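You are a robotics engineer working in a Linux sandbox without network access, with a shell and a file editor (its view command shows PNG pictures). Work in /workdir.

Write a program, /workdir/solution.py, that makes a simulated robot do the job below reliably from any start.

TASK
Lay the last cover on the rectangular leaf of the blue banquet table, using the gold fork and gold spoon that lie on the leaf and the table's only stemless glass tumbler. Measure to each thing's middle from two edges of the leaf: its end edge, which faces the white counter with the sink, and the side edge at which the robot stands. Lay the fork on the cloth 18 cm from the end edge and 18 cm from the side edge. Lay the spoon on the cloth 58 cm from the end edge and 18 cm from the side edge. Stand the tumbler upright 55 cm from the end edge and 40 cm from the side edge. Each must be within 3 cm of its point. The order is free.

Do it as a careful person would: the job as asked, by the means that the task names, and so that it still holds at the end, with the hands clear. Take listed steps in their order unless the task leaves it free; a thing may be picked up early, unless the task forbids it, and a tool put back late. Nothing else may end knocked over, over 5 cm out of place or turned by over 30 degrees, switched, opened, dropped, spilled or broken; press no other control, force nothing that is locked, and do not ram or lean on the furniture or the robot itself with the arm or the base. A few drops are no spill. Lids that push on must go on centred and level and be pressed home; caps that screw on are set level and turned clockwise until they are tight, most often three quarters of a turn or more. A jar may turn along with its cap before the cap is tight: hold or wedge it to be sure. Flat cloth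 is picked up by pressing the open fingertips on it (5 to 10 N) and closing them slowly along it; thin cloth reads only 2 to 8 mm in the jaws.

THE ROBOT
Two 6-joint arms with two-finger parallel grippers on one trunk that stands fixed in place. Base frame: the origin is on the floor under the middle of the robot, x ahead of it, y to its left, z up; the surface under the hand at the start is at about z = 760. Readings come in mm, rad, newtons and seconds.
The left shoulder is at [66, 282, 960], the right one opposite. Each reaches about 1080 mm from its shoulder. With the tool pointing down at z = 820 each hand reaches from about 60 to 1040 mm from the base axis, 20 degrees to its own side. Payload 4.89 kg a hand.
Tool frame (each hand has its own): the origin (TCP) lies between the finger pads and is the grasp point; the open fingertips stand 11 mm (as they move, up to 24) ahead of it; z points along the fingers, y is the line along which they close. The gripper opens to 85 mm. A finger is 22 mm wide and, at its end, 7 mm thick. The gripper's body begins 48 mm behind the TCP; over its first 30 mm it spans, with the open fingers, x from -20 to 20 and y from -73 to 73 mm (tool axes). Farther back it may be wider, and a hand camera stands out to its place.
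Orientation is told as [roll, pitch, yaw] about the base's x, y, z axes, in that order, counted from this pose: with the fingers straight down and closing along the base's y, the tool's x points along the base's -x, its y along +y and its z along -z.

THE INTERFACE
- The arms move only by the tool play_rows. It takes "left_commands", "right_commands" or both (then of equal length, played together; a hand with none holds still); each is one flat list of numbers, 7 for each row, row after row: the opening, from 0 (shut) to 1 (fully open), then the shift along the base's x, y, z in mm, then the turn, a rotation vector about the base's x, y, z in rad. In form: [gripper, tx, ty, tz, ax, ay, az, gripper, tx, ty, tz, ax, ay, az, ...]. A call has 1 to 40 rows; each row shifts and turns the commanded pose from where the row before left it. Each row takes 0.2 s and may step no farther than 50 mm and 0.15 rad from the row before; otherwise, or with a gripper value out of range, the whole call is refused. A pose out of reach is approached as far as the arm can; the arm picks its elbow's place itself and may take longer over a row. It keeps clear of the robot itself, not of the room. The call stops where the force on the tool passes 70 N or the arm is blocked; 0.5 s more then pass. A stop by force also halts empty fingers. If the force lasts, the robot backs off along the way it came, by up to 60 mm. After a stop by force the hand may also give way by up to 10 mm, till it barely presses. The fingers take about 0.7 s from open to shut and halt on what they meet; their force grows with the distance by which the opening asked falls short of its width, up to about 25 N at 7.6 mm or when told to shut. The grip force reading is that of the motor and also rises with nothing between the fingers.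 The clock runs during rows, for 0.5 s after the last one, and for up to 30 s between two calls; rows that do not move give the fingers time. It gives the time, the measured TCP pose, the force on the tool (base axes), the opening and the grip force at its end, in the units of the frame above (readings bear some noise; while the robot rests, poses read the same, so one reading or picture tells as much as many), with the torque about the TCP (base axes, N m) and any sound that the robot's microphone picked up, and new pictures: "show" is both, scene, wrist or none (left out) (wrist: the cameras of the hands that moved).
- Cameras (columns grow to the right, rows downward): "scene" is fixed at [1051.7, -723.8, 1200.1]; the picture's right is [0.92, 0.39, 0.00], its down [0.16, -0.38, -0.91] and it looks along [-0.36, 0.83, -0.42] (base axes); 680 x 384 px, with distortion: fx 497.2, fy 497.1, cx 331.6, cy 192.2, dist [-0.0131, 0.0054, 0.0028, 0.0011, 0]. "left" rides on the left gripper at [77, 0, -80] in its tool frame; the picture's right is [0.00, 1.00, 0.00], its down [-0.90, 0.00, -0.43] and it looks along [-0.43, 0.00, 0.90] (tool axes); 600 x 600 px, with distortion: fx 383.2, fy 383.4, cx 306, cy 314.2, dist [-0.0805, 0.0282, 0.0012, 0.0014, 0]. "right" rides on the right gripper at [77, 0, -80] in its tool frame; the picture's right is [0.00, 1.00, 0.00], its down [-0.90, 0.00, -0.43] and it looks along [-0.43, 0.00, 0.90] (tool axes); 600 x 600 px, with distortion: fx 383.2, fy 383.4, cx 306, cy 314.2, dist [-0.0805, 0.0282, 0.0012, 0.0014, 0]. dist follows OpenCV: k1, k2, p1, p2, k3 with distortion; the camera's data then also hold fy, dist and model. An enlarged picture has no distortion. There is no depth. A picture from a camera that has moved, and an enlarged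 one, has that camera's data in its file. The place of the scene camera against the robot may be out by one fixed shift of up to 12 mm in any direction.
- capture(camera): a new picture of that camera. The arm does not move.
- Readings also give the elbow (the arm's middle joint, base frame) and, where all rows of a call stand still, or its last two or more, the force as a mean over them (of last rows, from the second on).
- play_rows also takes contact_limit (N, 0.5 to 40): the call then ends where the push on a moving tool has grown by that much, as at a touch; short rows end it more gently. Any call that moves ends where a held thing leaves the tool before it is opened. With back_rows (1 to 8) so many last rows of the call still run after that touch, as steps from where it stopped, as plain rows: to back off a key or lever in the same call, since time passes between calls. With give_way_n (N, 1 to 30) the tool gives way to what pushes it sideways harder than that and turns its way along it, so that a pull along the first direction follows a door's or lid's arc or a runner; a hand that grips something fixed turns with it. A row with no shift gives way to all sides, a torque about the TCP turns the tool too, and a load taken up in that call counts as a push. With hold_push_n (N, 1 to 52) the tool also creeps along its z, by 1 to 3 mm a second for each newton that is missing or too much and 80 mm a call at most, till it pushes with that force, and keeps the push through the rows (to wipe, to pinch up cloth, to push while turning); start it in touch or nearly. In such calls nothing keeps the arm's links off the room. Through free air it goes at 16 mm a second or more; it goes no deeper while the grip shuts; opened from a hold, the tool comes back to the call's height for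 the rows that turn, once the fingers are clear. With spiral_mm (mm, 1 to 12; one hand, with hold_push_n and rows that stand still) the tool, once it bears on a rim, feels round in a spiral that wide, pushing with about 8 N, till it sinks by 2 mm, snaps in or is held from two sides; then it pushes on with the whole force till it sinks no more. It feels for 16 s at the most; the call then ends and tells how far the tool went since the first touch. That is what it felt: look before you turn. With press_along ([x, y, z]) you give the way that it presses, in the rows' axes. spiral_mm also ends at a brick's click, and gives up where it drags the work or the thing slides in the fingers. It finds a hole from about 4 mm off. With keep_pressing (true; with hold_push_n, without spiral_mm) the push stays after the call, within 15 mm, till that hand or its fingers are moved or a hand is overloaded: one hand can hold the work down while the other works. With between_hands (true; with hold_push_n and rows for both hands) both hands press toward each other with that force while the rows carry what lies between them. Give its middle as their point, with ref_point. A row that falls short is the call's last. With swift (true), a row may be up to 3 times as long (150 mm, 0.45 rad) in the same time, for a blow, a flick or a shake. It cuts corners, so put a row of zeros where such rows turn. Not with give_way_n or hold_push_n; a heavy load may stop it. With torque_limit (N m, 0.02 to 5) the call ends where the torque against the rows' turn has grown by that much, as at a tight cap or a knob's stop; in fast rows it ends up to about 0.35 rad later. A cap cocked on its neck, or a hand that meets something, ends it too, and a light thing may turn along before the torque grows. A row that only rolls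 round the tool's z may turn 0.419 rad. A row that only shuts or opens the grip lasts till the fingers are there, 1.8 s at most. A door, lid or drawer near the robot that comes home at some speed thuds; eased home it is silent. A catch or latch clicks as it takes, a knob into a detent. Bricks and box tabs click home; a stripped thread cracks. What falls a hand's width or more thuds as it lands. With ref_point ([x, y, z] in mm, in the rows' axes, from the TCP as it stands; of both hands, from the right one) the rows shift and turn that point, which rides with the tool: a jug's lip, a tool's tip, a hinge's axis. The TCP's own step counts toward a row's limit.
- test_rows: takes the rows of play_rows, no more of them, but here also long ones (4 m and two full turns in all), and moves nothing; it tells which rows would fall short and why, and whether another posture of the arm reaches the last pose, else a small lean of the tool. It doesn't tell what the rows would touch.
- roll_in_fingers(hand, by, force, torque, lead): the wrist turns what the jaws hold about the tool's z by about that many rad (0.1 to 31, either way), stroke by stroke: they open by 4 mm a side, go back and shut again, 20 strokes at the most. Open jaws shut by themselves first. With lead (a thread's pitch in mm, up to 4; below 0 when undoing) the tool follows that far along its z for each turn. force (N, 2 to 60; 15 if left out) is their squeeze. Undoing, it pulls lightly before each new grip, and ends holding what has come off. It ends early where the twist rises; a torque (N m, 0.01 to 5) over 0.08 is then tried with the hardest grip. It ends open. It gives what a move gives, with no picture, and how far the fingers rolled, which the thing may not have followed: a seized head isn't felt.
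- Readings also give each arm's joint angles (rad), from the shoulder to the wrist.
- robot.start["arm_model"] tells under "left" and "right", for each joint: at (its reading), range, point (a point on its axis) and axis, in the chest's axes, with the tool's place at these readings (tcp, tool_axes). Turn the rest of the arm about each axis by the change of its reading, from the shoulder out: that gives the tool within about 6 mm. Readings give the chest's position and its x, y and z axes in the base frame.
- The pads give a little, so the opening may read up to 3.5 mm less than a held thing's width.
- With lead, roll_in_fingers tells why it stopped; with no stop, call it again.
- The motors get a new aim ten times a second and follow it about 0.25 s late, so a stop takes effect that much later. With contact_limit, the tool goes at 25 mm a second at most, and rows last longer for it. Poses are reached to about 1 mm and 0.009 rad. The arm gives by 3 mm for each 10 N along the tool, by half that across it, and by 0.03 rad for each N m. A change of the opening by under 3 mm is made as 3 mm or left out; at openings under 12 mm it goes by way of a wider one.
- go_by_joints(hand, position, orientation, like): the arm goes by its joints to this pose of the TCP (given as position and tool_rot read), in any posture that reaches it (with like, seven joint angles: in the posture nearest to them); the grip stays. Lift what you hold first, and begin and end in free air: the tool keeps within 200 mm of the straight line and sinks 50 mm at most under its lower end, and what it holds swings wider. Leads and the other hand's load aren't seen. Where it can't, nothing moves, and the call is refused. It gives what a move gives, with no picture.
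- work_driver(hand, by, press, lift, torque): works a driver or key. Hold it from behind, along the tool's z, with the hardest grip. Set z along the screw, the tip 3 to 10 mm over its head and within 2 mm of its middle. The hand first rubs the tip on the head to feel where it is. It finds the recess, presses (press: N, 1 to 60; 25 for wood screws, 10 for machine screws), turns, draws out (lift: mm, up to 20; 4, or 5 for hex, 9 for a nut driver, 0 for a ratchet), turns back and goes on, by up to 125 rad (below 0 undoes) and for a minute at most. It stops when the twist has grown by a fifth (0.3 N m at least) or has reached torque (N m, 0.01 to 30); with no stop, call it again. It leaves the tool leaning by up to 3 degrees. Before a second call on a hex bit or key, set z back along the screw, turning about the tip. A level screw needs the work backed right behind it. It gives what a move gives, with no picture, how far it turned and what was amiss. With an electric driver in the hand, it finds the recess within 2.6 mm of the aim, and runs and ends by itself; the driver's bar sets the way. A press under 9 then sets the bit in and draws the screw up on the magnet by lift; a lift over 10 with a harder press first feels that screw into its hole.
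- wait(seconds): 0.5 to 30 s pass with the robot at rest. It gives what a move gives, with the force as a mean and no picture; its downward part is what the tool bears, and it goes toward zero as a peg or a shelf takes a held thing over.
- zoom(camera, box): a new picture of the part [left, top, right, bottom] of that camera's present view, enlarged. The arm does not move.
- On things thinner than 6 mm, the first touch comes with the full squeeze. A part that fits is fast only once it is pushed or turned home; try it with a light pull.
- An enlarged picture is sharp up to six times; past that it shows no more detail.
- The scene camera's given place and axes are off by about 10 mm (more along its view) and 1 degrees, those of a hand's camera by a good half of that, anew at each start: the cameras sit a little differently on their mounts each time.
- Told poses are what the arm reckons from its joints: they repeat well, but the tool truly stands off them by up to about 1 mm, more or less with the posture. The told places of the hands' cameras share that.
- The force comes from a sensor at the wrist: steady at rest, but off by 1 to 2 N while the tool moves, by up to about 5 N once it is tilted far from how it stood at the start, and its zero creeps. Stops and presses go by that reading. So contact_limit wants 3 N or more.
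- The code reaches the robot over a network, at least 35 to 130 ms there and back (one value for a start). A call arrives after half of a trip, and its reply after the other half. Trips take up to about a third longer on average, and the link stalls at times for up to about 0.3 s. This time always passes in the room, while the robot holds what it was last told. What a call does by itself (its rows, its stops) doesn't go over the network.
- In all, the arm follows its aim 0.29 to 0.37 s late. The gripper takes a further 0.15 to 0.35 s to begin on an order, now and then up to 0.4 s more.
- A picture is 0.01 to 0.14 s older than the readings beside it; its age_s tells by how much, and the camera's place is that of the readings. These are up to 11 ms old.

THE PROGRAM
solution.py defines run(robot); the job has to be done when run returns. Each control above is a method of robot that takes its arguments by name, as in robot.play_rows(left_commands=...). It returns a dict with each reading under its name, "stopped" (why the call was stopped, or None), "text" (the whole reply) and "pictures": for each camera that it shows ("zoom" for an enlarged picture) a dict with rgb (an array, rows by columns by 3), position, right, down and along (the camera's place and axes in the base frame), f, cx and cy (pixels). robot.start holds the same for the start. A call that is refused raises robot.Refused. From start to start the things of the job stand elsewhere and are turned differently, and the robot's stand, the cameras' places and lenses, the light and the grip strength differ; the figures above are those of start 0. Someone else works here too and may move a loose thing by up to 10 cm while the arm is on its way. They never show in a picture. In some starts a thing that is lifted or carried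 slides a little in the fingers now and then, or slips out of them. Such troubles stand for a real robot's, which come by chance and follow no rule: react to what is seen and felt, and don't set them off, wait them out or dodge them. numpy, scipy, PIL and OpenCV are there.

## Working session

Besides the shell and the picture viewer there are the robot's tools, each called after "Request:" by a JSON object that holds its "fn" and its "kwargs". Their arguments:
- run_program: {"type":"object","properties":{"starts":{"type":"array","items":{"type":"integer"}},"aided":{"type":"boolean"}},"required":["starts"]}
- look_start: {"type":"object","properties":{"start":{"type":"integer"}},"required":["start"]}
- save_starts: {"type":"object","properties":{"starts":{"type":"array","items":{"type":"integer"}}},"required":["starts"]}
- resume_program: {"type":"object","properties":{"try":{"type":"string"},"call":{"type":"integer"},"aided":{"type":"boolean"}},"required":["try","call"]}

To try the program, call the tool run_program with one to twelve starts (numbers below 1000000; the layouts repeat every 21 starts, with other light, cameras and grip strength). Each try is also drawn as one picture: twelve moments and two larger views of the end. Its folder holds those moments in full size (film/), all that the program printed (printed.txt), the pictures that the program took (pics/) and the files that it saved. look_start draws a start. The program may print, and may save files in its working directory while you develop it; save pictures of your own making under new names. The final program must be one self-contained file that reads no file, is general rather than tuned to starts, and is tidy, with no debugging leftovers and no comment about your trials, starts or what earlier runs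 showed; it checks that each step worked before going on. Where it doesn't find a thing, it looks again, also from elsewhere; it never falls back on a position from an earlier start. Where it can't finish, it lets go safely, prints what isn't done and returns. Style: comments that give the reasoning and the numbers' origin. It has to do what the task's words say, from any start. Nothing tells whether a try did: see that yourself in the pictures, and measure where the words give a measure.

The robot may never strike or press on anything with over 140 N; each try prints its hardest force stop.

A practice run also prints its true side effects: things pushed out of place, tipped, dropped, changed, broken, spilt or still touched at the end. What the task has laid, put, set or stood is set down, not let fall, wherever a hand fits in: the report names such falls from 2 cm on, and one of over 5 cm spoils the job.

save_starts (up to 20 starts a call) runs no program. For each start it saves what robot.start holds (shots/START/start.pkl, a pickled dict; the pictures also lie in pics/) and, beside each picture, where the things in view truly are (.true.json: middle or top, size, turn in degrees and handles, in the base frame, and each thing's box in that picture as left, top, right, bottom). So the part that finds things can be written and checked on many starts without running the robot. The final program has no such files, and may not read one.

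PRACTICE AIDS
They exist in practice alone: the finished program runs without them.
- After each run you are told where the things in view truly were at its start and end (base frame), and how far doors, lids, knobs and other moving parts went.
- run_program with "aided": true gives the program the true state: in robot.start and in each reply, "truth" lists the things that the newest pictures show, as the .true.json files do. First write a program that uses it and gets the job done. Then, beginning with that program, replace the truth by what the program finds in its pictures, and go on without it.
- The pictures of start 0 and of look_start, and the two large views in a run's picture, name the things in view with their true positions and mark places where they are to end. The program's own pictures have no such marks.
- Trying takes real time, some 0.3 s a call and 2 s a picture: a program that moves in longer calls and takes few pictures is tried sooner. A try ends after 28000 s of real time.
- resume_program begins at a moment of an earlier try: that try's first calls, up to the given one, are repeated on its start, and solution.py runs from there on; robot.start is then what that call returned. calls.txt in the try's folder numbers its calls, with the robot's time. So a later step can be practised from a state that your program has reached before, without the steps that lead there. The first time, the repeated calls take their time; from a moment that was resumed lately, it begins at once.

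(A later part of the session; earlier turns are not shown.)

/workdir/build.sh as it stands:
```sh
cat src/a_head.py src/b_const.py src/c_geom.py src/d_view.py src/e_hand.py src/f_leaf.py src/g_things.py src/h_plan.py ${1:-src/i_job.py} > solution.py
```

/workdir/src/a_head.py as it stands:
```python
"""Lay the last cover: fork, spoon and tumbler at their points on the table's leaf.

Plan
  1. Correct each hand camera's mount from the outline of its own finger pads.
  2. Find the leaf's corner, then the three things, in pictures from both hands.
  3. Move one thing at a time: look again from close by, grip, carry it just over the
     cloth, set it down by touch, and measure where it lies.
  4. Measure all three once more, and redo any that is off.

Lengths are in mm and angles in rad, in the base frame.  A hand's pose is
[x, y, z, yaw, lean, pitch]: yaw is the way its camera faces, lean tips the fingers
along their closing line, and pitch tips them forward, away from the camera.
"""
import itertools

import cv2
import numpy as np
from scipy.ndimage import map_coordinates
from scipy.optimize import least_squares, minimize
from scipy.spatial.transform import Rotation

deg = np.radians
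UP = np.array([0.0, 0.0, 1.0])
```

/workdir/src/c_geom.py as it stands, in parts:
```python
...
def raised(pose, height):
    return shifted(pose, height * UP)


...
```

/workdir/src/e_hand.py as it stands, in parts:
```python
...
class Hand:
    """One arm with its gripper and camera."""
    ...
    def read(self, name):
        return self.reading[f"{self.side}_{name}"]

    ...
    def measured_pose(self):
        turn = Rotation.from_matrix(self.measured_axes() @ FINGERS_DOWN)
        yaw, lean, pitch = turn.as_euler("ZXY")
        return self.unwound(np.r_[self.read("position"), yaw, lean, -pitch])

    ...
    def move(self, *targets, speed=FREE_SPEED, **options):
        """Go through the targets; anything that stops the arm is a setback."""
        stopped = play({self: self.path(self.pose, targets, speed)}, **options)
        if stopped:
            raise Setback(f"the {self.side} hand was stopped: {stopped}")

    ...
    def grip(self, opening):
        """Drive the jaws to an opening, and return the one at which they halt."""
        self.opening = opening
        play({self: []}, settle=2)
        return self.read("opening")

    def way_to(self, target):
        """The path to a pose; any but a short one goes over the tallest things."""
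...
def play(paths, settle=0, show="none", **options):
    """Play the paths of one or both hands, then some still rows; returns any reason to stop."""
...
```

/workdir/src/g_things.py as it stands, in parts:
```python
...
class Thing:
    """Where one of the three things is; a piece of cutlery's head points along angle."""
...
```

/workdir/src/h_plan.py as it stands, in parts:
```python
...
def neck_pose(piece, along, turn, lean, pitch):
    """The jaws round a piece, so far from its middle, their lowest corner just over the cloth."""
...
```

Request:
{"fn": "run_program", "kwargs": {"starts": [117,118,119,120,121,122,123,124,125,127,128,129]}}

```text
start 117: the program ran to its end; ended at 86 s after 32 calls; force stops 0; side effects: none; picture: runs/012_start117/film.png
truly, at the start (base frame, mm): dinner fork middle [971.0, 3.0, 767.0], turned -90.0 degrees; square table leaf top [1200.0, 160.0, 760.0], turned -90.0 degrees; soup spoon middle [684.0, 37.0, 768.0], turned -90.0 degrees; water glass middle [965.0, -351.0, 802.0], turned 135.0 degrees; napkin ring middle [630.0, -456.0, 801.0], turned 79.0 degrees; napkin middle [506.0, -422.0, 769.0], its own corners [[611.0, -553.0, 773.0], [646.0, -360.0, 772.0], [393.0, -322.0, 665.0], [373.0, -440.0, 686.0]], 39% lying open; charger plate middle [582.0, -447.0, 769.0], turned -90.0 degrees
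truly, at the end (base frame, mm): dinner fork middle [1035.0, -7.0, 767.0], turned -77.0 degrees; square table leaf top [1200.0, 160.0, 760.0], turned -90.0 degrees; soup spoon middle [776.0, -62.0, 768.0], turned 0.0 degrees; water glass middle [965.0, -351.0, 802.0], turned 135.0 degrees; napkin ring middle [630.0, -456.0, 801.0], turned 79.0 degrees; napkin middle [506.0, -422.0, 769.0], its own corners [[611.0, -553.0, 773.0], [646.0, -360.0, 772.0], [393.0, -322.0, 665.0], [373.0, -440.0, 686.0]], 39% lying open; wine glass middle [630.0, -672.0, 862.0], turned -90.0 degrees; charger plate middle [582.0, -447.0, 769.0], turned -90.0 degrees
truly, parts that move: gas slider slides from 0 (shut) to 9 (open) mm: 0 at the start, 0 to 0 on the way, 0 at the end; igniter key slides from 0 (shut) to 5 (open) mm: -0 at the start, -0 to -0 on the way, -0 at the end
Trying again: the fork no longer shows under the fingers.
Trying again: the right hand was stopped: stopped in row 16 (right hand): the held thing left the tool; the commanded pose is now the measured one.
Giving up: no safe move is left.
Not done: the fork is 429 mm from its point.
Not done: the tumbler is 317 mm from its point.

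start 118: the program ran to its end; ended at 126 s after 49 calls; force stops 0; side effects: none; picture: runs/012_start118/film.png
truly, at the start (base frame, mm): dinner fork middle [613.0, 251.0, 767.0], turned 0.0 degrees; square table leaf top [690.0, 450.0, 760.0], turned 0.0 degrees; soup spoon middle [854.0, 94.0, 768.0], turned 0.0 degrees; water glass middle [1083.0, 446.0, 802.0], turned 17.0 degrees; gas slider middle [635.0, 688.0, 785.0], slid to 0.0 (shut 0.0, open 9.0); gas lighter middle [635.0, 764.0, 770.0], turned 0.0 degrees
truly, at the end (base frame, mm): dinner fork middle [515.0, 28.0, 767.0], turned 90.0 degrees; square table leaf top [690.0, 450.0, 760.0], turned 0.0 degrees; soup spoon middle [911.0, 31.0, 768.0], turned 91.0 degrees; water glass middle [885.0, 249.0, 802.0], turned -21.0 degrees; gas slider middle [635.0, 688.0, 785.0], slid to 0.0 (shut 0.0, open 9.0); gas lighter middle [635.0, 764.0, 770.0], turned 0.0 degrees; igniter key middle [635.0, 736.0, 785.0], slid to -0.0 (shut 0.0, open 5.0)
truly, parts that move: gas slider slides from 0 (shut) to 9 (open) mm: 0 at the start, 0 to 0 on the way, 0 at the end; igniter key slides from 0 (shut) to 5 (open) mm: -0 at the start, -0 to -0 on the way, -0 at the end
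Trying again: the jaws read 0.0 mm on closing round the spoon.

start 119: the program ran to its end; ended at 123 s after 43 calls; force stops 0; side effects: none; picture: runs/012_start119/film.png
truly, at the start (base frame, mm): dinner fork middle [706.0, -131.0, 767.0], turned -90.0 degrees; soup spoon middle [648.0, 114.0, 768.0], turned -90.0 degrees; water glass middle [985.0, -524.0, 802.0], turned 76.0 degrees; napkin ring middle [630.0, -506.0, 801.0], turned 79.0 degrees; charger plate middle [582.0, -497.0, 769.0], turned -90.0 degrees; napkin middle [506.0, -472.0, 769.0], its own corners [[611.0, -603.0, 773.0], [646.0, -410.0, 772.0], [393.0, -372.0, 665.0], [373.0, -490.0, 686.0]], 39% lying open; wine glass middle [630.0, -722.0, 862.0], turned -90.0 degrees
truly, at the end (base frame, mm): dinner fork middle [775.0, 285.0, 767.0], turned 0.0 degrees; square table leaf top [1200.0, 110.0, 760.0], turned -90.0 degrees; soup spoon middle [778.0, -113.0, 768.0], turned 1.0 degrees; water glass middle [997.0, -87.0, 802.0], turned 152.0 degrees; napkin ring middle [630.0, -506.0, 801.0], turned 79.0 degrees; napkin middle [506.0, -472.0, 769.0], its own corners [[611.0, -603.0, 773.0], [646.0, -410.0, 772.0], [393.0, -372.0, 665.0], [373.0, -490.0, 686.0]], 39% lying open; charger plate middle [582.0, -497.0, 769.0], turned -90.0 degrees; wine glass middle [630.0, -722.0, 862.0], turned -90.0 degrees

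start 120: the program ran to its end; ended at 142 s after 50 calls; force stops 0; side effects: none; picture: runs/012_start120/film.png
truly, at the start (base frame, mm): dinner fork middle [700.0, 237.0, 767.0], turned -90.0 degrees; square table leaf top [1200.0, 160.0, 760.0], turned -90.0 degrees; soup spoon middle [639.0, 206.0, 768.0], turned -90.0 degrees; water glass middle [842.0, -340.0, 802.0], turned 49.0 degrees; napkin middle [506.0, -422.0, 769.0], its own corners [[611.0, -553.0, 773.0], [646.0, -360.0, 772.0], [393.0, -322.0, 665.0], [373.0, -440.0, 686.0]], 39% lying open; napkin ring middle [630.0, -456.0, 801.0], turned 79.0 degrees; charger plate middle [582.0, -447.0, 769.0], turned -90.0 degrees
truly, at the end (base frame, mm): dinner fork middle [779.0, 336.0, 767.0], turned 0.0 degrees; square table leaf top [1200.0, 160.0, 760.0], turned -90.0 degrees; soup spoon middle [780.0, -64.0, 768.0], turned 0.0 degrees; water glass middle [997.0, -35.0, 802.0], turned 75.0 degrees; napkin ring middle [630.0, -456.0, 801.0], turned 79.0 degrees; napkin middle [506.0, -422.0, 769.0], its own corners [[611.0, -553.0, 773.0], [646.0, -360.0, 772.0], [393.0, -322.0, 665.0], [373.0, -440.0, 686.0]], 39% lying open; wine glass middle [630.0, -672.0, 862.0], turned -90.0 degrees; charger plate middle [582.0, -447.0, 769.0], turned -90.0 degrees
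Trying again: the spoon no longer shows under the fingers.

start 121: the program ran to its end; ended at 170 s after 61 calls; force stops 0; side effects: none; picture: runs/012_start121/film.png
truly, at the start (base frame, mm): dinner fork middle [970.0, -89.0, 767.0], turned -90.0 degrees; square table leaf top [1200.0, 160.0, 760.0], turned -90.0 degrees; soup spoon middle [884.0, 23.0, 768.0], turned -90.0 degrees; water glass middle [1093.0, -330.0, 802.0], turned 59.0 degrees; napkin ring middle [630.0, -456.0, 801.0], turned 79.0 degrees; charger plate middle [582.0, -447.0, 769.0], turned -90.0 degrees; napkin middle [506.0, -422.0, 769.0], its own corners [[611.0, -553.0, 773.0], [646.0, -360.0, 772.0], [393.0, -322.0, 665.0], [373.0, -440.0, 686.0]], 39% lying open; wine glass middle [630.0, -672.0, 862.0], turned -90.0 degrees
truly, at the end (base frame, mm): dinner fork middle [775.0, 336.0, 767.0], turned 1.0 degrees; square table leaf top [1200.0, 160.0, 760.0], turned -90.0 degrees; soup spoon middle [777.0, -64.0, 768.0], turned 0.0 degrees; water glass middle [999.0, -33.0, 802.0], turned 87.0 degrees; napkin ring middle [630.0, -456.0, 801.0], turned 79.0 degrees; napkin middle [506.0, -422.0, 769.0], its own corners [[611.0, -553.0, 773.0], [646.0, -360.0, 772.0], [393.0, -322.0, 665.0], [373.0, -440.0, 686.0]], 39% lying open; wine glass middle [630.0, -672.0, 862.0], turned -90.0 degrees; charger plate middle [582.0, -447.0, 769.0], turned -90.0 degrees
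Trying again: the fork no longer shows under the fingers.

start 122: the program ran to its end; ended at 122 s after 43 calls; force stops 0; side effects: none; picture: runs/012_start122/film.png
truly, at the start (base frame, mm): dinner fork middle [826.0, 146.0, 767.0], turned -90.0 degrees; square table leaf top [1200.0, 210.0, 760.0], turned -90.0 degrees; soup spoon middle [939.0, 75.0, 768.0], turned -90.0 degrees; water glass middle [934.0, -485.0, 802.0], turned -79.0 degrees; napkin ring middle [630.0, -406.0, 801.0], turned 79.0 degrees; charger plate middle [582.0, -397.0, 769.0], turned -90.0 degrees; napkin middle [506.0, -372.0, 769.0], its own corners [[611.0, -503.0, 773.0], [646.0, -310.0, 772.0], [393.0, -272.0, 665.0], [373.0, -390.0, 686.0]], 39% lying open; wine glass middle [630.0, -622.0, 862.0], turned -90.0 degrees
truly, at the end (base frame, mm): dinner fork middle [777.0, 385.0, 767.0], turned 0.0 degrees; square table leaf top [1200.0, 210.0, 760.0], turned -90.0 degrees; soup spoon middle [781.0, -13.0, 768.0], turned 0.0 degrees; water glass middle [998.0, 14.0, 802.0], turned -1.0 degrees; wine glass middle [630.0, -622.0, 862.0], turned -90.0 degrees; napkin ring middle [630.0, -406.0, 801.0], turned 79.0 degrees; napkin middle [506.0, -372.0, 769.0], its own corners [[611.0, -503.0, 773.0], [646.0, -310.0, 772.0], [393.0, -272.0, 665.0], [373.0, -390.0, 686.0]], 39% lying open; charger plate middle [582.0, -397.0, 769.0], turned -90.0 degrees

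start 123: the program ran to its end; ended at 113 s after 43 calls; force stops 0; side effects: none; picture: runs/012_start123/film.png
truly, at the start (base frame, mm): dinner fork middle [973.0, 260.0, 767.0], turned -90.0 degrees; square table leaf top [1200.0, 160.0, 760.0], turned -90.0 degrees; soup spoon middle [615.0, 67.0, 768.0], turned -90.0 degrees; water glass middle [915.0, -342.0, 802.0], turned 134.0 degrees; napkin ring middle [630.0, -456.0, 801.0], turned 79.0 degrees; napkin middle [506.0, -422.0, 769.0], its own corners [[611.0, -553.0, 773.0], [646.0, -360.0, 772.0], [393.0, -322.0, 665.0], [373.0, -440.0, 686.0]], 39% lying open; charger plate middle [582.0, -447.0, 769.0], turned -90.0 degrees
truly, at the end (base frame, mm): dinner fork middle [777.0, 334.0, 767.0], turned 0.0 degrees; square table leaf top [1200.0, 160.0, 760.0], turned -90.0 degrees; soup spoon middle [779.0, -66.0, 768.0], turned 1.0 degrees; water glass middle [998.0, -35.0, 802.0], turned 166.0 degrees; napkin ring middle [630.0, -456.0, 801.0], turned 79.0 degrees; napkin middle [506.0, -422.0, 769.0], its own corners [[611.0, -553.0, 773.0], [646.0, -360.0, 772.0], [393.0, -322.0, 665.0], [373.0, -440.0, 686.0]], 39% lying open; wine glass middle [630.0, -672.0, 862.0], turned -90.0 degrees; charger plate middle [582.0, -447.0, 769.0], turned -90.0 degrees
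truly, parts that move: gas slider slides from 0 (shut) to 9 (open) mm: 0 at the start, 0 to 0 on the way, 0 at the end; igniter key slides from 0 (shut) to 5 (open) mm: -0 at the start, -0 to -0 on the way, -0 at the end

start 124: the program ran to its end; ended at 111 s after 43 calls; force stops 0; side effects: none; picture: runs/012_start124/film.png
truly, at the start (base frame, mm): dinner fork middle [799.0, 120.0, 767.0], turned -90.0 degrees; soup spoon middle [623.0, -45.0, 768.0], turned -90.0 degrees; water glass middle [885.0, -469.0, 802.0], turned -149.0 degrees; napkin ring middle [630.0, -506.0, 801.0], turned 79.0 degrees; charger plate middle [582.0, -497.0, 769.0], turned -90.0 degrees; napkin middle [506.0, -472.0, 769.0], its own corners [[611.0, -603.0, 773.0], [646.0, -410.0, 772.0], [393.0, -372.0, 665.0], [373.0, -490.0, 686.0]], 39% lying open
truly, at the end (base frame, mm): dinner fork middle [777.0, 286.0, 767.0], turned 0.0 degrees; square table leaf top [1200.0, 110.0, 760.0], turned -90.0 degrees; soup spoon middle [776.0, -111.0, 768.0], turned 0.0 degrees; water glass middle [990.0, -88.0, 802.0], turned -82.0 degrees; napkin ring middle [630.0, -506.0, 801.0], turned 79.0 degrees; napkin middle [506.0, -472.0, 769.0], its own corners [[611.0, -603.0, 773.0], [646.0, -410.0, 772.0], [393.0, -372.0, 665.0], [373.0, -490.0, 686.0]], 39% lying open; charger plate middle [582.0, -497.0, 769.0], turned -90.0 degrees; wine glass middle [630.0, -722.0, 862.0], turned -90.0 degrees

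start 125: the program ran to its end; ended at 122 s after 43 calls; force stops 0; side effects: none; picture: runs/012_start125/film.png
truly, at the start (base frame, mm): dinner fork middle [805.0, 64.0, 767.0], turned -90.0 degrees; square table leaf top [1200.0, 210.0, 760.0], turned -90.0 degrees; soup spoon middle [629.0, 217.0, 768.0], turned -90.0 degrees; water glass middle [1106.0, -321.0, 802.0], turned 152.0 degrees; napkin ring middle [630.0, -406.0, 801.0], turned 79.0 degrees; napkin middle [506.0, -372.0, 769.0], its own corners [[611.0, -503.0, 773.0], [646.0, -310.0, 772.0], [393.0, -272.0, 665.0], [373.0, -390.0, 686.0]], 39% lying open; charger plate middle [582.0, -397.0, 769.0], turned -90.0 degrees
truly, at the end (base frame, mm): dinner fork middle [778.0, 387.0, 767.0], turned 0.0 degrees; square table leaf top [1200.0, 210.0, 760.0], turned -90.0 degrees; soup spoon middle [780.0, -12.0, 768.0], turned 0.0 degrees; water glass middle [1000.0, 16.0, 802.0], turned -169.0 degrees; wine glass middle [630.0, -622.0, 862.0], turned -90.0 degrees; napkin ring middle [630.0, -406.0, 801.0], turned 79.0 degrees; napkin middle [506.0, -372.0, 769.0], its own corners [[611.0, -503.0, 773.0], [646.0, -310.0, 772.0], [393.0, -272.0, 665.0], [373.0, -390.0, 686.0]], 39% lying open; charger plate middle [582.0, -397.0, 769.0], turned -90.0 degrees
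truly, parts that move: gas slider slides from 0 (shut) to 9 (open) mm: 0 at the start, 0 to 0 on the way, 0 at the end

start 127: the program ran to its end; ended at 132 s after 50 calls; force stops 0; side effects: none; picture: runs/012_start127/film.png
truly, at the start (base frame, mm): dinner fork middle [1071.0, 225.0, 767.0], turned -90.0 degrees; square table leaf top [1200.0, 160.0, 760.0], turned -90.0 degrees; soup spoon middle [735.0, 46.0, 768.0], turned -90.0 degrees; water glass middle [910.0, -264.0, 802.0], turned 53.0 degrees; napkin ring middle [630.0, -456.0, 801.0], turned 79.0 degrees; napkin middle [506.0, -422.0, 769.0], its own corners [[611.0, -553.0, 773.0], [646.0, -360.0, 772.0], [393.0, -322.0, 665.0], [373.0, -440.0, 686.0]], 39% lying open; charger plate middle [582.0, -447.0, 769.0], turned -90.0 degrees
truly, at the end (base frame, mm): dinner fork middle [775.0, 330.0, 767.0], turned 3.0 degrees; square table leaf top [1200.0, 160.0, 760.0], turned -90.0 degrees; soup spoon middle [774.0, -64.0, 768.0], turned 0.0 degrees; water glass middle [997.0, -36.0, 802.0], turned 65.0 degrees; napkin ring middle [630.0, -456.0, 801.0], turned 79.0 degrees; napkin middle [506.0, -422.0, 769.0], its own corners [[611.0, -553.0, 773.0], [646.0, -360.0, 772.0], [393.0, -322.0, 665.0], [373.0, -440.0, 686.0]], 39% lying open; wine glass middle [630.0, -672.0, 862.0], turned -90.0 degrees; charger plate middle [582.0, -447.0, 769.0], turned -90.0 degrees
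truly, parts that move: gas slider slides from 0 (shut) to 9 (open) mm: 0 at the start, 0 to 0 on the way, 0 at the end; igniter key slides from 0 (shut) to 5 (open) mm: -0 at the start, -0 to -0 on the way, -0 at the end

start 128: the program ran to its end; ended at 132 s after 50 calls; force stops 0; side effects: none; picture: runs/012_start128/film.png
truly, at the start (base frame, mm): dinner fork middle [992.0, 14.0, 767.0], turned -90.0 degrees; soup spoon middle [886.0, 56.0, 768.0], turned -90.0 degrees; water glass middle [954.0, -416.0, 802.0], turned -36.0 degrees; napkin ring middle [630.0, -506.0, 801.0], turned 79.0 degrees; charger plate middle [582.0, -497.0, 769.0], turned -90.0 degrees; napkin middle [506.0, -472.0, 769.0], its own corners [[611.0, -603.0, 773.0], [646.0, -410.0, 772.0], [393.0, -372.0, 665.0], [373.0, -490.0, 686.0]], 39% lying open
truly, at the end (base frame, mm): dinner fork middle [780.0, 286.0, 767.0], turned -1.0 degrees; square table leaf top [1200.0, 110.0, 760.0], turned -90.0 degrees; soup spoon middle [778.0, -113.0, 768.0], turned 0.0 degrees; water glass middle [998.0, -85.0, 802.0], turned -7.0 degrees; napkin ring middle [630.0, -506.0, 801.0], turned 79.0 degrees; napkin middle [506.0, -472.0, 769.0], its own corners [[611.0, -603.0, 773.0], [646.0, -410.0, 772.0], [393.0, -372.0, 665.0], [373.0, -490.0, 686.0]], 39% lying open; charger plate middle [582.0, -497.0, 769.0], turned -90.0 degrees; wine glass middle [630.0, -722.0, 862.0], turned -90.0 degrees
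truly, parts that move: gas slider slides from 0 (shut) to 9 (open) mm: 0 at the start, 0 to 0 on the way, 0 at the end; igniter key slides from 0 (shut) to 5 (open) mm: -0 at the start, -0 to -0 on the way, -0 at the end

start 129: the program ran to its end; ended at 117 s after 43 calls; force stops 0; side effects: none; picture: runs/012_start129/film.png
truly, at the start (base frame, mm): dinner fork middle [1024.0, 221.0, 767.0], turned -90.0 degrees; square table leaf top [1200.0, 110.0, 760.0], turned -90.0 degrees; soup spoon middle [787.0, 31.0, 768.0], turned -90.0 degrees; water glass middle [952.0, -521.0, 802.0], turned -50.0 degrees; napkin middle [506.0, -472.0, 769.0], its own corners [[611.0, -603.0, 773.0], [646.0, -410.0, 772.0], [393.0, -372.0, 665.0], [373.0, -490.0, 686.0]], 39% lying open; napkin ring middle [630.0, -506.0, 801.0], turned 79.0 degrees; charger plate middle [582.0, -497.0, 769.0], turned -90.0 degrees
truly, at the end (base frame, mm): dinner fork middle [777.0, 284.0, 767.0], turned 0.0 degrees; square table leaf top [1200.0, 110.0, 760.0], turned -90.0 degrees; soup spoon middle [775.0, -115.0, 768.0], turned 0.0 degrees; water glass middle [996.0, -85.0, 802.0], turned 26.0 degrees; napkin ring middle [630.0, -506.0, 801.0], turned 79.0 degrees; napkin middle [506.0, -472.0, 769.0], its own corners [[611.0, -603.0, 773.0], [646.0, -410.0, 772.0], [393.0, -372.0, 665.0], [373.0, -490.0, 686.0]], 39% lying open; charger plate middle [582.0, -497.0, 769.0], turned -90.0 degrees; wine glass middle [630.0, -722.0, 862.0], turned -90.0 degrees
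truly, parts that move: gas slider slides from 0 (shut) to 9 (open) mm: 0 at the start, 0 to 0 on the way, 0 at the end
```

```bash
cd /workdir; for s in 117 118 121 124 127; do echo "== $s"; cat runs/012_start$s/log.txt; done; grep -h "last look" runs/012_*/log.txt | awk '{$1="";$2="";printf "%s;",$0}'
```

```text
== 117
leaf [598.6 515. ] -90.02
leaf [598.6 515.1] -90.02
  saw {'fork': ([512.7, 373.4], 0, 0.85), 'spoon': ([478.2, 86.5], 0, 0.93), 'tumbler': ([865.9, 369.2], 90, 2.0)}
fork left  [967.0, 13.0, 793.0, 270.0, 12.0, 25.0] 1 18
  saw {'fork': ([515.2, 371.8], 0, 0.88)}
     last look 748 0.0
   !! the fork no longer shows under the fingers
  saw {'fork': ([524.5, 436.2], 13, 0.88)}
spoon right  [685.0, 37.0, 787.0, 270.0, 0.0, 0.0] 1 13
  saw {'spoon': ([476.9, 85.0], 0, 0.95)}
     last look 709 0.94
    on closing round 11.2 [-0.1, 0.2, 0.1]
    after lifting 10.8 [-0.2, 0.1, -0.7]
   !! the right hand was stopped: stopped in row 16 (right hand): the held thing left the tool; the commanded pose is now the measured one
  saw {'spoon': ([529.8, 133.1], 48, 0.91)}
spoon right  [731.0, -15.0, 787.0, 318.0, 0.0, 0.0] 1 60
  saw {'spoon': ([530.4, 133.6], 48, 0.91)}
     last look 691 0.92
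    on closing round 11.2 [-0.3, 0.4, 1.2]
    after lifting 11.2 [0.4, 0.3, -0.8]
    after carrying 11.2 [-0.2, 0.0, -0.6]
  saw {'spoon': ([576.3, 179.0], 90, 0.88)}
== 118
leaf [ 336.1 -149.8] 0.01
leaf [ 335.2 -150.3] -0.08
  saw {'fork': ([278.4, 400.7], 0, 0.88), 'spoon': ([519.9, 244.6], 0, 0.93), 'tumbler': ([749.1, 597.3], 0, 1.64)}
fork left  [614.0, 250.0, 787.0, -0.0, 0.0, 0.0] 1 19
  saw {'fork': ([278.2, 401.1], 0, 0.89)}
     last look 694 0.84
    on closing round 9.2 [-0.7, -0.2, 1.1]
    after lifting 9.2 [-1.3, -0.1, -0.5]
    after carrying 9.2 [-0.2, 0.1, -0.7]
  saw {'fork': ([179.6, 179.7], 90, 0.88)}
spoon left  [858.0, 95.0, 789.0, 0.0, -3.0, -10.0] 1 53
  saw {'spoon': ([517.2, 244.9], 1, 0.93)}
     last look 636 0.94
    on closing round 0.0 [-2.6, -0.7, 17.3]
   !! the jaws read 0.0 mm on closing round the spoon
  saw {'spoon': ([517.4, 242.6], 0, 0.93)}
spoon left  [856.0, 92.0, 789.0, -0.0, -3.0, -10.0] 1 70
  saw {'spoon': ([517.6, 242.4], 0, 0.93)}
     last look 637 0.95
    on closing round 11.2 [-0.7, 0.0, 2.5]
    after lifting 11.2 [-0.8, 0.5, -0.7]
    after carrying 11.2 [-0.9, 0.0, -0.3]
  saw {'spoon': ([574.9, 182.7], 91, 0.92)}
tumbler left  [1085.0, 446.0, 844.0, 26.0, 0.0, 35.0] 1 91
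  saw {'tumbler': ([747.9, 597.9], 0, 1.0)}
     last look (array([0. , 0.1]), np.float64(0.92))
    on closing round 76.8 [-0.7, -2.2, -1.0]
    after lifting 76.8 [-0.7, -0.8, -2.8]
    after carrying 76.8 [-1.0, -0.9, -2.7]
  saw {'tumbler': ([550.4, 399.7], 0, 1.0)}
  saw {'fork': ([180.7, 177.0], 90, 0.92)}
  saw {'spoon': ([576.0, 181.9], 92, 0.94), 'tumbler': ([549.8, 398.7], 0, 1.0)}
== 121
leaf [598.4 516.6] -90.1
leaf [598.3 516.2] -90.03
  saw {'spoon': ([493.3, 287.0], 0, 0.86), 'fork': ([605.4, 370.8], 0, 0.7), 'tumbler': ([845.8, 493.9], 90, 1.9)}
spoon left  [885.0, 24.0, 788.0, 270.0, 0.0, 5.0] 1 17
  saw {'spoon': ([494.1, 286.8], 0, 0.96)}
     last look 705 0.96
    on closing round 11.6 [0.1, -0.1, 0.9]
    after lifting 11.6 [0.2, 0.0, -0.4]
    after carrying 11.6 [-0.2, 0.4, -0.7]
  saw {'fork': ([597.5, 374.4], 180, 0.63), 'spoon': ([580.8, 179.7], 90, 0.94)}
fork right hook [993.0, -82.0, 789.0, 360.0, 0.0, 25.0] 1 13
  saw {'fork': ([605.4, 370.9], 1, 0.86)}
fork right  [967.0, -101.0, 791.0, 271.0, 6.0, -30.0] 1 54
  saw {'fork': ([606.2, 371.9], 0, 0.85)}
     last look 584 0.87
    on closing round 10.5 [-0.1, -0.9, -0.4]
    after lifting 10.5 [0.1, -0.8, -0.6]
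    after carrying 10.5 [0.6, -1.9, -1.8]
  saw {'fork': ([329.1, 259.2], 1, 0.84)}
fork left  [857.0, 187.0, 787.0, 271.0, 0.0, 0.0] 1 50
  saw {'fork': ([328.6, 259.9], 1, 0.85)}
     last look 709 0.0
   !! the fork no longer shows under the fingers
  saw {}
  saw {'fork': ([273.6, 223.2], 1, 0.84), 'spoon': ([579.3, 181.4], 90, 0.96)}
fork left  [821.0, 242.0, 787.0, 271.0, 0.0, 0.0] 1 102
  saw {'fork': ([275.7, 221.6], 0, 0.86)}
     last look 706 0.75
    on closing round 9.5 [0.5, -0.1, 0.4]
    after lifting 9.5 [-0.4, -0.4, -0.4]
    after carrying 9.5 [0.0, 0.0, -0.2]
  saw {'fork': ([179.6, 176.3], 91, 0.87)}
tumbler right  [1092.0, -330.0, 844.0, -5.0, 0.0, 35.0] 1 87
  saw {'tumbler': ([845.8, 495.2], 90, 1.0)}
     last look (array([ 0.4, -0.2]), np.float64(0.93))
    on closing round 78.5 [-0.8, -2.0, -1.9]
    after lifting 78.5 [0.3, -1.7, -5.2]
    after carrying 78.5 [0.6, -1.8, -4.8]
  saw {'tumbler': ([548.7, 400.6], 90, 1.0)}
  saw {'fork': ([179.7, 179.2], 91, 0.86)}
  saw {'spoon': ([580.2, 177.9], 90, 0.94), 'tumbler': ([549.2, 398.9], 90, 1.0)}
== 124
leaf [598.8 465.6] -90.0
leaf [598.7 465.6] -90.0
  saw {'spoon': ([512.6, 26.2], 0, 0.92), 'fork': ([345.4, 202.1], 0, 0.84), 'tumbler': ([936.0, 287.9], 90, 2.0)}
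fork left  [801.0, 120.0, 787.0, 270.0, 0.0, 0.0] 1 16
  saw {'fork': ([348.1, 201.1], 0, 0.89)}
     last look 719 0.82
    on closing round 9.6 [-0.3, -0.2, 0.1]
    after lifting 9.6 [0.2, 0.2, -0.9]
    after carrying 9.6 [0.4, -0.3, -0.7]
  saw {'fork': ([180.1, 180.4], 90, 0.89)}
spoon right  [625.0, -47.0, 787.0, 270.0, 0.0, 0.0] 1 12
  saw {'spoon': ([511.4, 23.1], 0, 0.94)}
     last look 690 0.93
    on closing round 11.2 [0.0, 0.3, 0.5]
    after lifting 11.2 [-0.2, 0.4, -0.6]
    after carrying 11.2 [-0.2, 0.5, -0.6]
  saw {'spoon': ([577.4, 177.6], 91, 0.87)}
tumbler right  [887.0, -470.0, 844.0, -43.0, 0.0, 25.0] 1 71
  saw {'tumbler': ([937.0, 286.8], 90, 1.0)}
     last look (array([-0.3,  0.1]), np.float64(1.0))
    on closing round 76.9 [2.0, -0.1, 2.2]
    after lifting 76.9 [1.4, -0.2, -2.6]
    after carrying 74.1 [1.0, -0.5, -0.1]
  saw {'tumbler': ([554.6, 392.4], 90, 1.0)}
  saw {'fork': ([180.5, 179.9], 90, 0.86)}
  saw {'spoon': ([577.2, 180.0], 91, 0.87), 'tumbler': ([554.6, 393.2], 90, 1.0)}
== 127
leaf [598.5 514.9] -90.16
leaf [598.2 515. ] -90.11
  saw {'spoon': ([469.2, 138.4], 0, 0.93), 'fork': ([290.6, 474.1], 0, 0.88), 'tumbler': ([779.2, 312.2], 90, 2.65)}
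fork left hook [1086.0, 224.0, 788.0, 360.0, 0.0, 40.0] 1 17
  saw {'fork': ([290.0, 473.3], 0, 0.85)}
     last look 690 0.84
  saw {'fork': ([294.5, 411.9], 6, 0.85)}
fork left  [1005.0, 221.0, 791.0, 276.0, 12.0, 5.0] 1 40
  saw {'fork': ([296.5, 412.2], 6, 0.86)}
     last look 717 0.8
    on closing round 8.8 [-0.5, 0.2, 3.3]
    after lifting 7.9 [0.0, 0.3, -0.8]
    after carrying 7.9 [0.6, -0.1, -0.4]
  saw {'fork': ([184.9, 178.5], 93, 0.87)}
spoon right  [736.0, 46.0, 787.0, 270.0, 0.0, 0.0] 1 13
  saw {'spoon': ([469.3, 137.3], 0, 0.94)}
     last look 695 0.94
    on closing round 11.5 [0.0, 0.6, 0.7]
    after lifting 11.5 [-0.1, 0.4, -1.0]
    after carrying 11.5 [-0.3, 0.3, -0.9]
  saw {'spoon': ([579.3, 176.6], 90, 0.93)}
tumbler right  [909.0, -265.0, 844.0, 10.0, 0.0, 30.0] 1 92
  saw {'tumbler': ([778.8, 314.1], 90, 1.0)}
     last look (array([0.8, 0.7]), np.float64(1.0))
    on closing round 76.8 [-0.7, 0.8, 0.3]
    after lifting 76.8 [-1.1, 0.9, -2.3]
    after carrying 76.8 [-0.4, 0.6, -1.3]
  saw {'tumbler': ([549.8, 400.6], 90, 1.0)}
  saw {'fork': ([185.7, 177.9], 93, 0.86)}
  saw {'spoon': ([580.2, 176.1], 90, 0.94), 'tumbler': ([551.2, 399.2], 90, 1.0)}
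  748 0.0;  709 0.94;  691 0.92;  694 0.84;  636 0.94;  637 0.95;  (array([0. , 0.1]), np.float64(0.92));  716 0.74;  686 0.89;  (array([ 0.3, -0.2]), np.float64(1.0));  753 0.81;  681 -0.13;  701 0.93;  (array([-1.1, -0.1]), np.float64(0.97));  705 0.96;  584 0.87;  709 0.0;  706 0.75;  (array([ 0.4, -0.2]), np.float64(0.93));  729 0.81;  730 0.94;  (array([-0.6, 0.4]), np.float64(0.97));  730 0.79;  719 0.88;  (array([0.2, 0. ]), np.float64(1.0));  719 0.82;  690 0.93;  (array([-0.3, 0.1]), np.float64(1.0));  755 0.6;  690 0.83;  (array([-0.3, 0.4]), np.float64(0.96));  690 0.84;  717 0.8;  695 0.94;  (array([0.8, 0.7]), np.float64(1.0));  680 0.93;  765 0.7;  765 0.81;  (array([-0.1, -0.1]), np.float64(1.0));  706 0.82;  700 0.94;  (array([ 0.2, -0.3]), np.float64(1.0));
```

```bash
cd /workdir && sed -n 18,27p runs/012_start118/calls.txt; ls runs/012_start118/pics | grep png | tr '\n' ' '; cat > src/z_probe.py <<'EOF'


def run(robot):
    h = Hand(robot, "left")
    h.opening = 26.0
    def rep(t): print(t, h.read("position"), np.degrees(h.measured_pose()[3:]).round(1), h.read("opening"), h.read("grip_force"), h.read("wrist_force"), h.read("torque"))
    rep("start")
    play({h: []}, 2, "both"); rep("still")
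    for o in (20, 15, 0):
        h.opening = o
        play({h: []}, 2, "wrist"); rep(o)
EOF
sh build.sh src/z_probe.py
```

```text
18 51.5 s play_rows
19 53.0 s play_rows
20 58.7 s play_rows
21 60.7 s play_rows
22 62.8 s play_rows
23 64.5 s play_rows
24 66.7 s play_rows
25 68.2 s play_rows
26 69.7 s play_rows
27 71.4 s play_rows
000_left.png 000_right.png 000_scene.png 001_left.png 001_right.png 002_left.png 002_right.png 004_left.png 004_right.png 005_left.png 005_right.png 008_left.png 011_right.png 014_left.png 015_left.png 027_left.png 028_left.png 030_left.png 036_left.png 038_left.png 039_left.png 049_left.png 051_left.png 052_left.png 063_left.png 064_left.png 066_left.png 
```

Request:
{"fn": "resume_program", "kwargs": {"try": "012_start118", "call": 22}}

```text
start 118: the program ran to its end; ended at 68 s after 4 calls; force stops 0; side effects: spoon is still touched; picture: runs/013_start118/film.png
truly, at the start (base frame, mm): dinner fork middle [613.0, 251.0, 767.0], turned 0.0 degrees; square table leaf top [690.0, 450.0, 760.0], turned 0.0 degrees; soup spoon middle [854.0, 94.0, 768.0], turned 0.0 degrees; water glass middle [1083.0, 446.0, 802.0], turned 17.0 degrees; gas slider middle [635.0, 688.0, 785.0], slid to 0.0 (shut 0.0, open 9.0); gas lighter middle [635.0, 764.0, 770.0], turned 0.0 degrees
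truly, at the end (base frame, mm): dinner fork middle [515.0, 28.0, 767.0], turned 90.0 degrees; square table leaf top [690.0, 450.0, 760.0], turned 0.0 degrees; soup spoon middle [854.0, 93.0, 768.0], turned 0.0 degrees; water glass middle [1083.0, 446.0, 802.0], turned 17.0 degrees
truly, parts that move: gas slider slides from 0 (shut) to 9 (open) mm: 0 at the start, 0 to 0 on the way, 0 at the end; igniter key slides from 0 (shut) to 5 (open) mm: -0 at the start, -0 to -0 on the way, -0 at the end
start [855.4, 94.9, 789.9] [  0.5  -2.8 -10.2] 25.5 0.0 [-0.9, -0.2, 0.8] [0.04, -0.15, 0.02]
still [855.5, 94.9, 789.9] [  0.5  -2.8 -10.2] 25.5 0.2 [-0.6, 0.0, 1.0] [0.01, -0.12, 0.02]
20 [855.5, 94.9, 789.9] [  0.5  -2.8 -10.2] 19.6 0.1 [-0.8, -0.2, 1.0] [0.05, -0.14, 0.02]
15 [855.5, 94.9, 789.9] [  0.5  -2.8 -10.2] 14.7 0.0 [-0.5, 0.0, 1.1] [0.02, -0.11, 0.02]
0 [855.7, 94.7, 794.1] [  0.5  -3.  -10. ] 10.8 30.5 [-1.8, -0.1, 7.5] [0.05, -0.05, 0.0]
```

```bash
cd /workdir && ls runs/013_start118/pics | grep png; cat runs/013_start118/calls.txt | tail -5; python - <<'EOF'
import cv2,glob,numpy as np
fs=sorted(glob.glob('runs/013_start118/pics/*left.png'))[-4:]
cv2.imwrite('tmp/a.png',np.hstack([cv2.resize(cv2.imread(f)[250:560,170:440],None,fx=1.7,fy=1.7) for f in fs]))
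EOF
```

```text
033_left.png
033_scene.png
034_left.png
035_left.png
036_left.png
22 62.8 s play_rows
23 63.9 s play_rows
24 65.5 s play_rows
25 67.0 s play_rows
26 68.5 s play_rows
```

View /workdir/tmp/a.png

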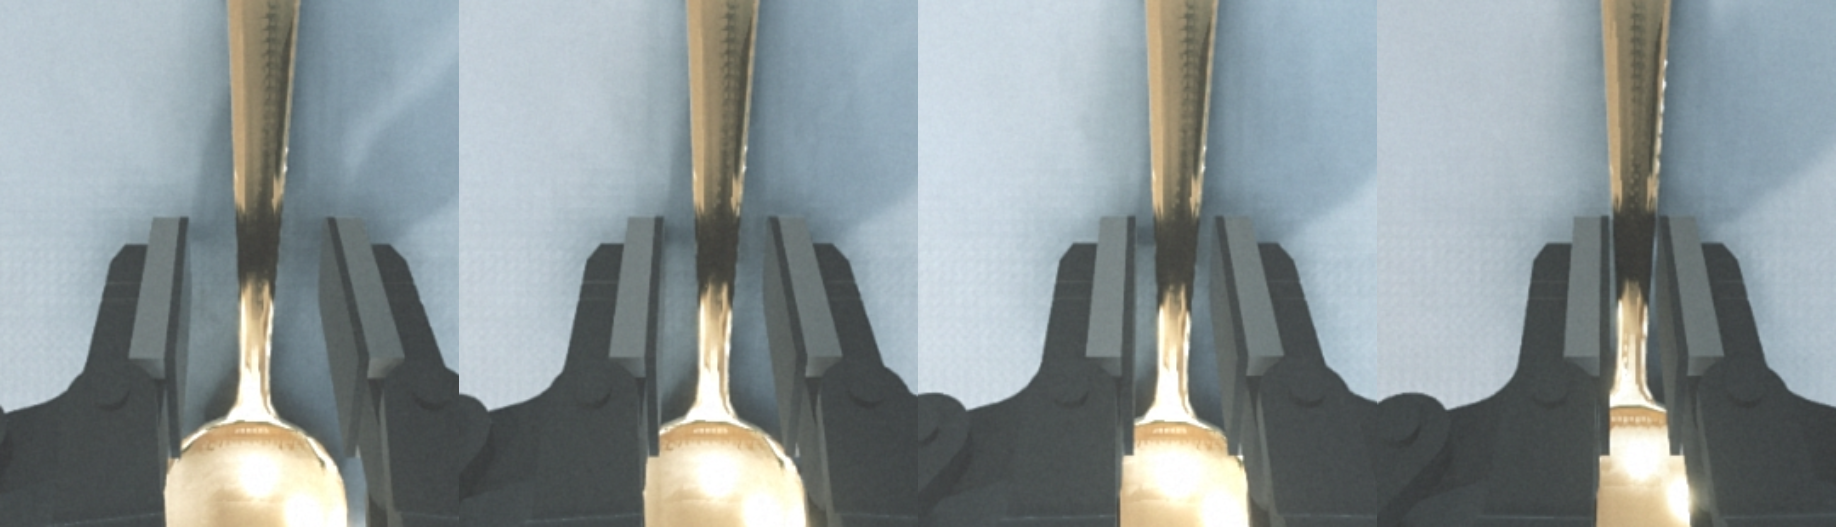

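```bash
cd /workdir && cat > src/z_probe.py <<'EOF'


def run(robot):
    global TIP_GAP
    for side, piece in (("right", Thing("spoon", (780, -115), 0.0)), ("left", Thing("fork", (778, 286), 0.0))):
        h = Hand(robot, side)
        h.opening = 26.0
        play({h: h.way_to(raised(neck_pose(piece, 0, 0, 0, 0), 60))})
        for gap in (3.0, 1.5):
            TIP_GAP = gap
            for lean in (0, 6, 12):
                out = []
                for pitch in (-20, -10, 0, 15, 30):
                    p = neck_pose(piece, 0, 0, deg(lean), deg(pitch))
                    h.move(raised(h.pose, 20), raised(p, 20), speed=150)
                    h.move(p, speed=50, settle=1)
                    z0 = h.read("position")[2]
                    o = h.grip(0)
                    out.append(f"p{pitch}: {o:4.1f} dz{z0 - p[2]:+.1f}>{h.read('position')[2] - p[2]:+.1f} F{h.read('wrist_force')[2]:3.0f}")
                    h.grip(26)
                print(piece.kind[0], gap, lean, " | ".join(out))
        h.move(raised(h.pose, 250))
EOF
sh build.sh src/z_probe.py
```

```text
(no output)
```

Request:
{"fn": "resume_program", "kwargs": {"try": "010_start105", "call": 43}}

```text
start 105: the program ran to its end; ended at 512 s after 244 calls; force stops 0; side effects: none; picture: runs/014_start105/film.png
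truly, at the start (base frame, mm): dinner fork middle [940.0, -6.0, 767.0], turned -90.0 degrees; square table leaf top [1200.0, 110.0, 760.0], turned -90.0 degrees; soup spoon middle [611.0, 143.0, 768.0], turned -90.0 degrees; water glass middle [859.0, -302.0, 802.0], turned -155.0 degrees; napkin ring middle [630.0, -506.0, 801.0], turned 79.0 degrees; charger plate middle [582.0, -497.0, 769.0], turned -90.0 degrees; napkin middle [506.0, -472.0, 769.0], its own corners [[611.0, -603.0, 773.0], [646.0, -410.0, 772.0], [393.0, -372.0, 665.0], [373.0, -490.0, 686.0]], 39% lying open
truly, at the end (base frame, mm): dinner fork middle [780.0, 285.0, 767.0], turned 0.0 degrees; square table leaf top [1200.0, 110.0, 760.0], turned -90.0 degrees; soup spoon middle [780.0, -115.0, 768.0], turned 0.0 degrees; water glass middle [998.0, -85.0, 802.0], turned -144.0 degrees
s 3.0 0 p-20: 11.5 dz-0.2>-0.1 F  0 | p-10: 11.5 dz-0.2>-0.1 F  0 | p0: 11.5 dz+0.4>+0.5 F  0 | p15: 11.2 dz+0.6>+2.0 F  3 | p30: 11.2 dz-0.1>+0.3 F  2
s 3.0 6 p-20: 11.2 dz-0.8>+0.6 F  2 | p-10: 11.2 dz-0.3>+0.2 F  1 | p0: 11.5 dz-0.3>-0.3 F -0 | p15: 11.2 dz-0.2>+1.3 F  4 | p30: 11.5 dz-0.0>+0.1 F  0
s 3.0 12 p-20: 11.5 dz-1.0>-0.9 F  0 | p-10:  0.0 dz-0.5>+7.7 F -1 | p0: 11.5 dz-0.5>-0.3 F  0 | p15: 11.2 dz-0.9>+0.3 F  3 | p30: 11.2 dz-0.2>+0.3 F  3
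s 1.5 0 p-20: 11.5 dz-0.2>-0.3 F -0 | p-10: 11.5 dz-0.8>-0.8 F  0 | p0: 11.5 dz-0.5>-0.4 F  1 | p15: 11.5 dz-0.4>-0.3 F  0 | p30: 11.2 dz-0.9>+0.0 F  3
s 1.5 6 p-20: 10.8 dz-0.3>+0.8 F  3 | p-10: 11.2 dz-0.9>-0.7 F  1 | p0: 11.2 dz-0.7>-0.6 F  0 | p15: 11.2 dz-1.1>-1.1 F  0 | p30: 11.2 dz-0.7>-0.6 F  1
s 1.5 12 p-20: 10.8 dz-1.2>-0.8 F  1 | p-10: 10.8 dz-0.9>-0.9 F  2 | p0: 10.8 dz-1.3>-1.2 F  0 | p15: 10.8 dz-0.8>-0.7 F  0 | p30: 10.8 dz-0.3>-0.2 F  1
f 3.0 0 p-20:  8.4 dz+0.1>+0.1 F  2 | p-10:  8.4 dz-0.2>-0.2 F  1 | p0:  8.4 dz-0.1>-0.2 F  1 | p15:  8.4 dz-0.5>-0.5 F  0 | p30:  7.9 dz+0.1>+0.2 F  1
f 3.0 6 p-20:  8.8 dz+0.2>+0.2 F  1 | p-10:  8.8 dz+0.1>+0.0 F  1 | p0:  8.8 dz+0.1>+0.1 F  1 | p15:  7.9 dz+0.1>+0.5 F  1 | p30:  7.9 dz-0.1>-0.1 F  0
f 3.0 12 p-20:  8.8 dz-0.5>+0.2 F  3 | p-10:  8.4 dz-0.3>-0.1 F  1 | p0:  7.9 dz-0.5>-0.5 F  1 | p15:  7.9 dz-0.5>-0.4 F  0 | p30:  8.4 dz-0.3>-0.3 F  1
f 1.5 0 p-20:  8.8 dz-0.8>-0.8 F  1 | p-10:  8.4 dz-0.8>-0.7 F  1 | p0:  7.9 dz-0.3>-0.2 F  1 | p15:  7.9 dz-0.7>-0.6 F  1 | p30:  8.4 dz-0.5>-0.5 F  0
f 1.5 6 p-20:  8.4 dz-0.6>-0.6 F  1 | p-10:  7.9 dz+0.0>-1.0 F  1 | p0:  7.9 dz-0.7>-0.6 F  1 | p15:  7.9 dz-0.4>-0.4 F  1 | p30:  8.4 dz-0.5>-0.4 F  0
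f 1.5 12 p-20:  7.9 dz-1.0>-0.8 F  1 | p-10:  8.4 dz-1.2>-1.1 F  2 | p0:  7.9 dz-1.2>-1.1 F  1 | p15:  7.9 dz-0.8>-0.7 F  0 | p30:  8.4 dz-0.8>-0.9 F  0
```

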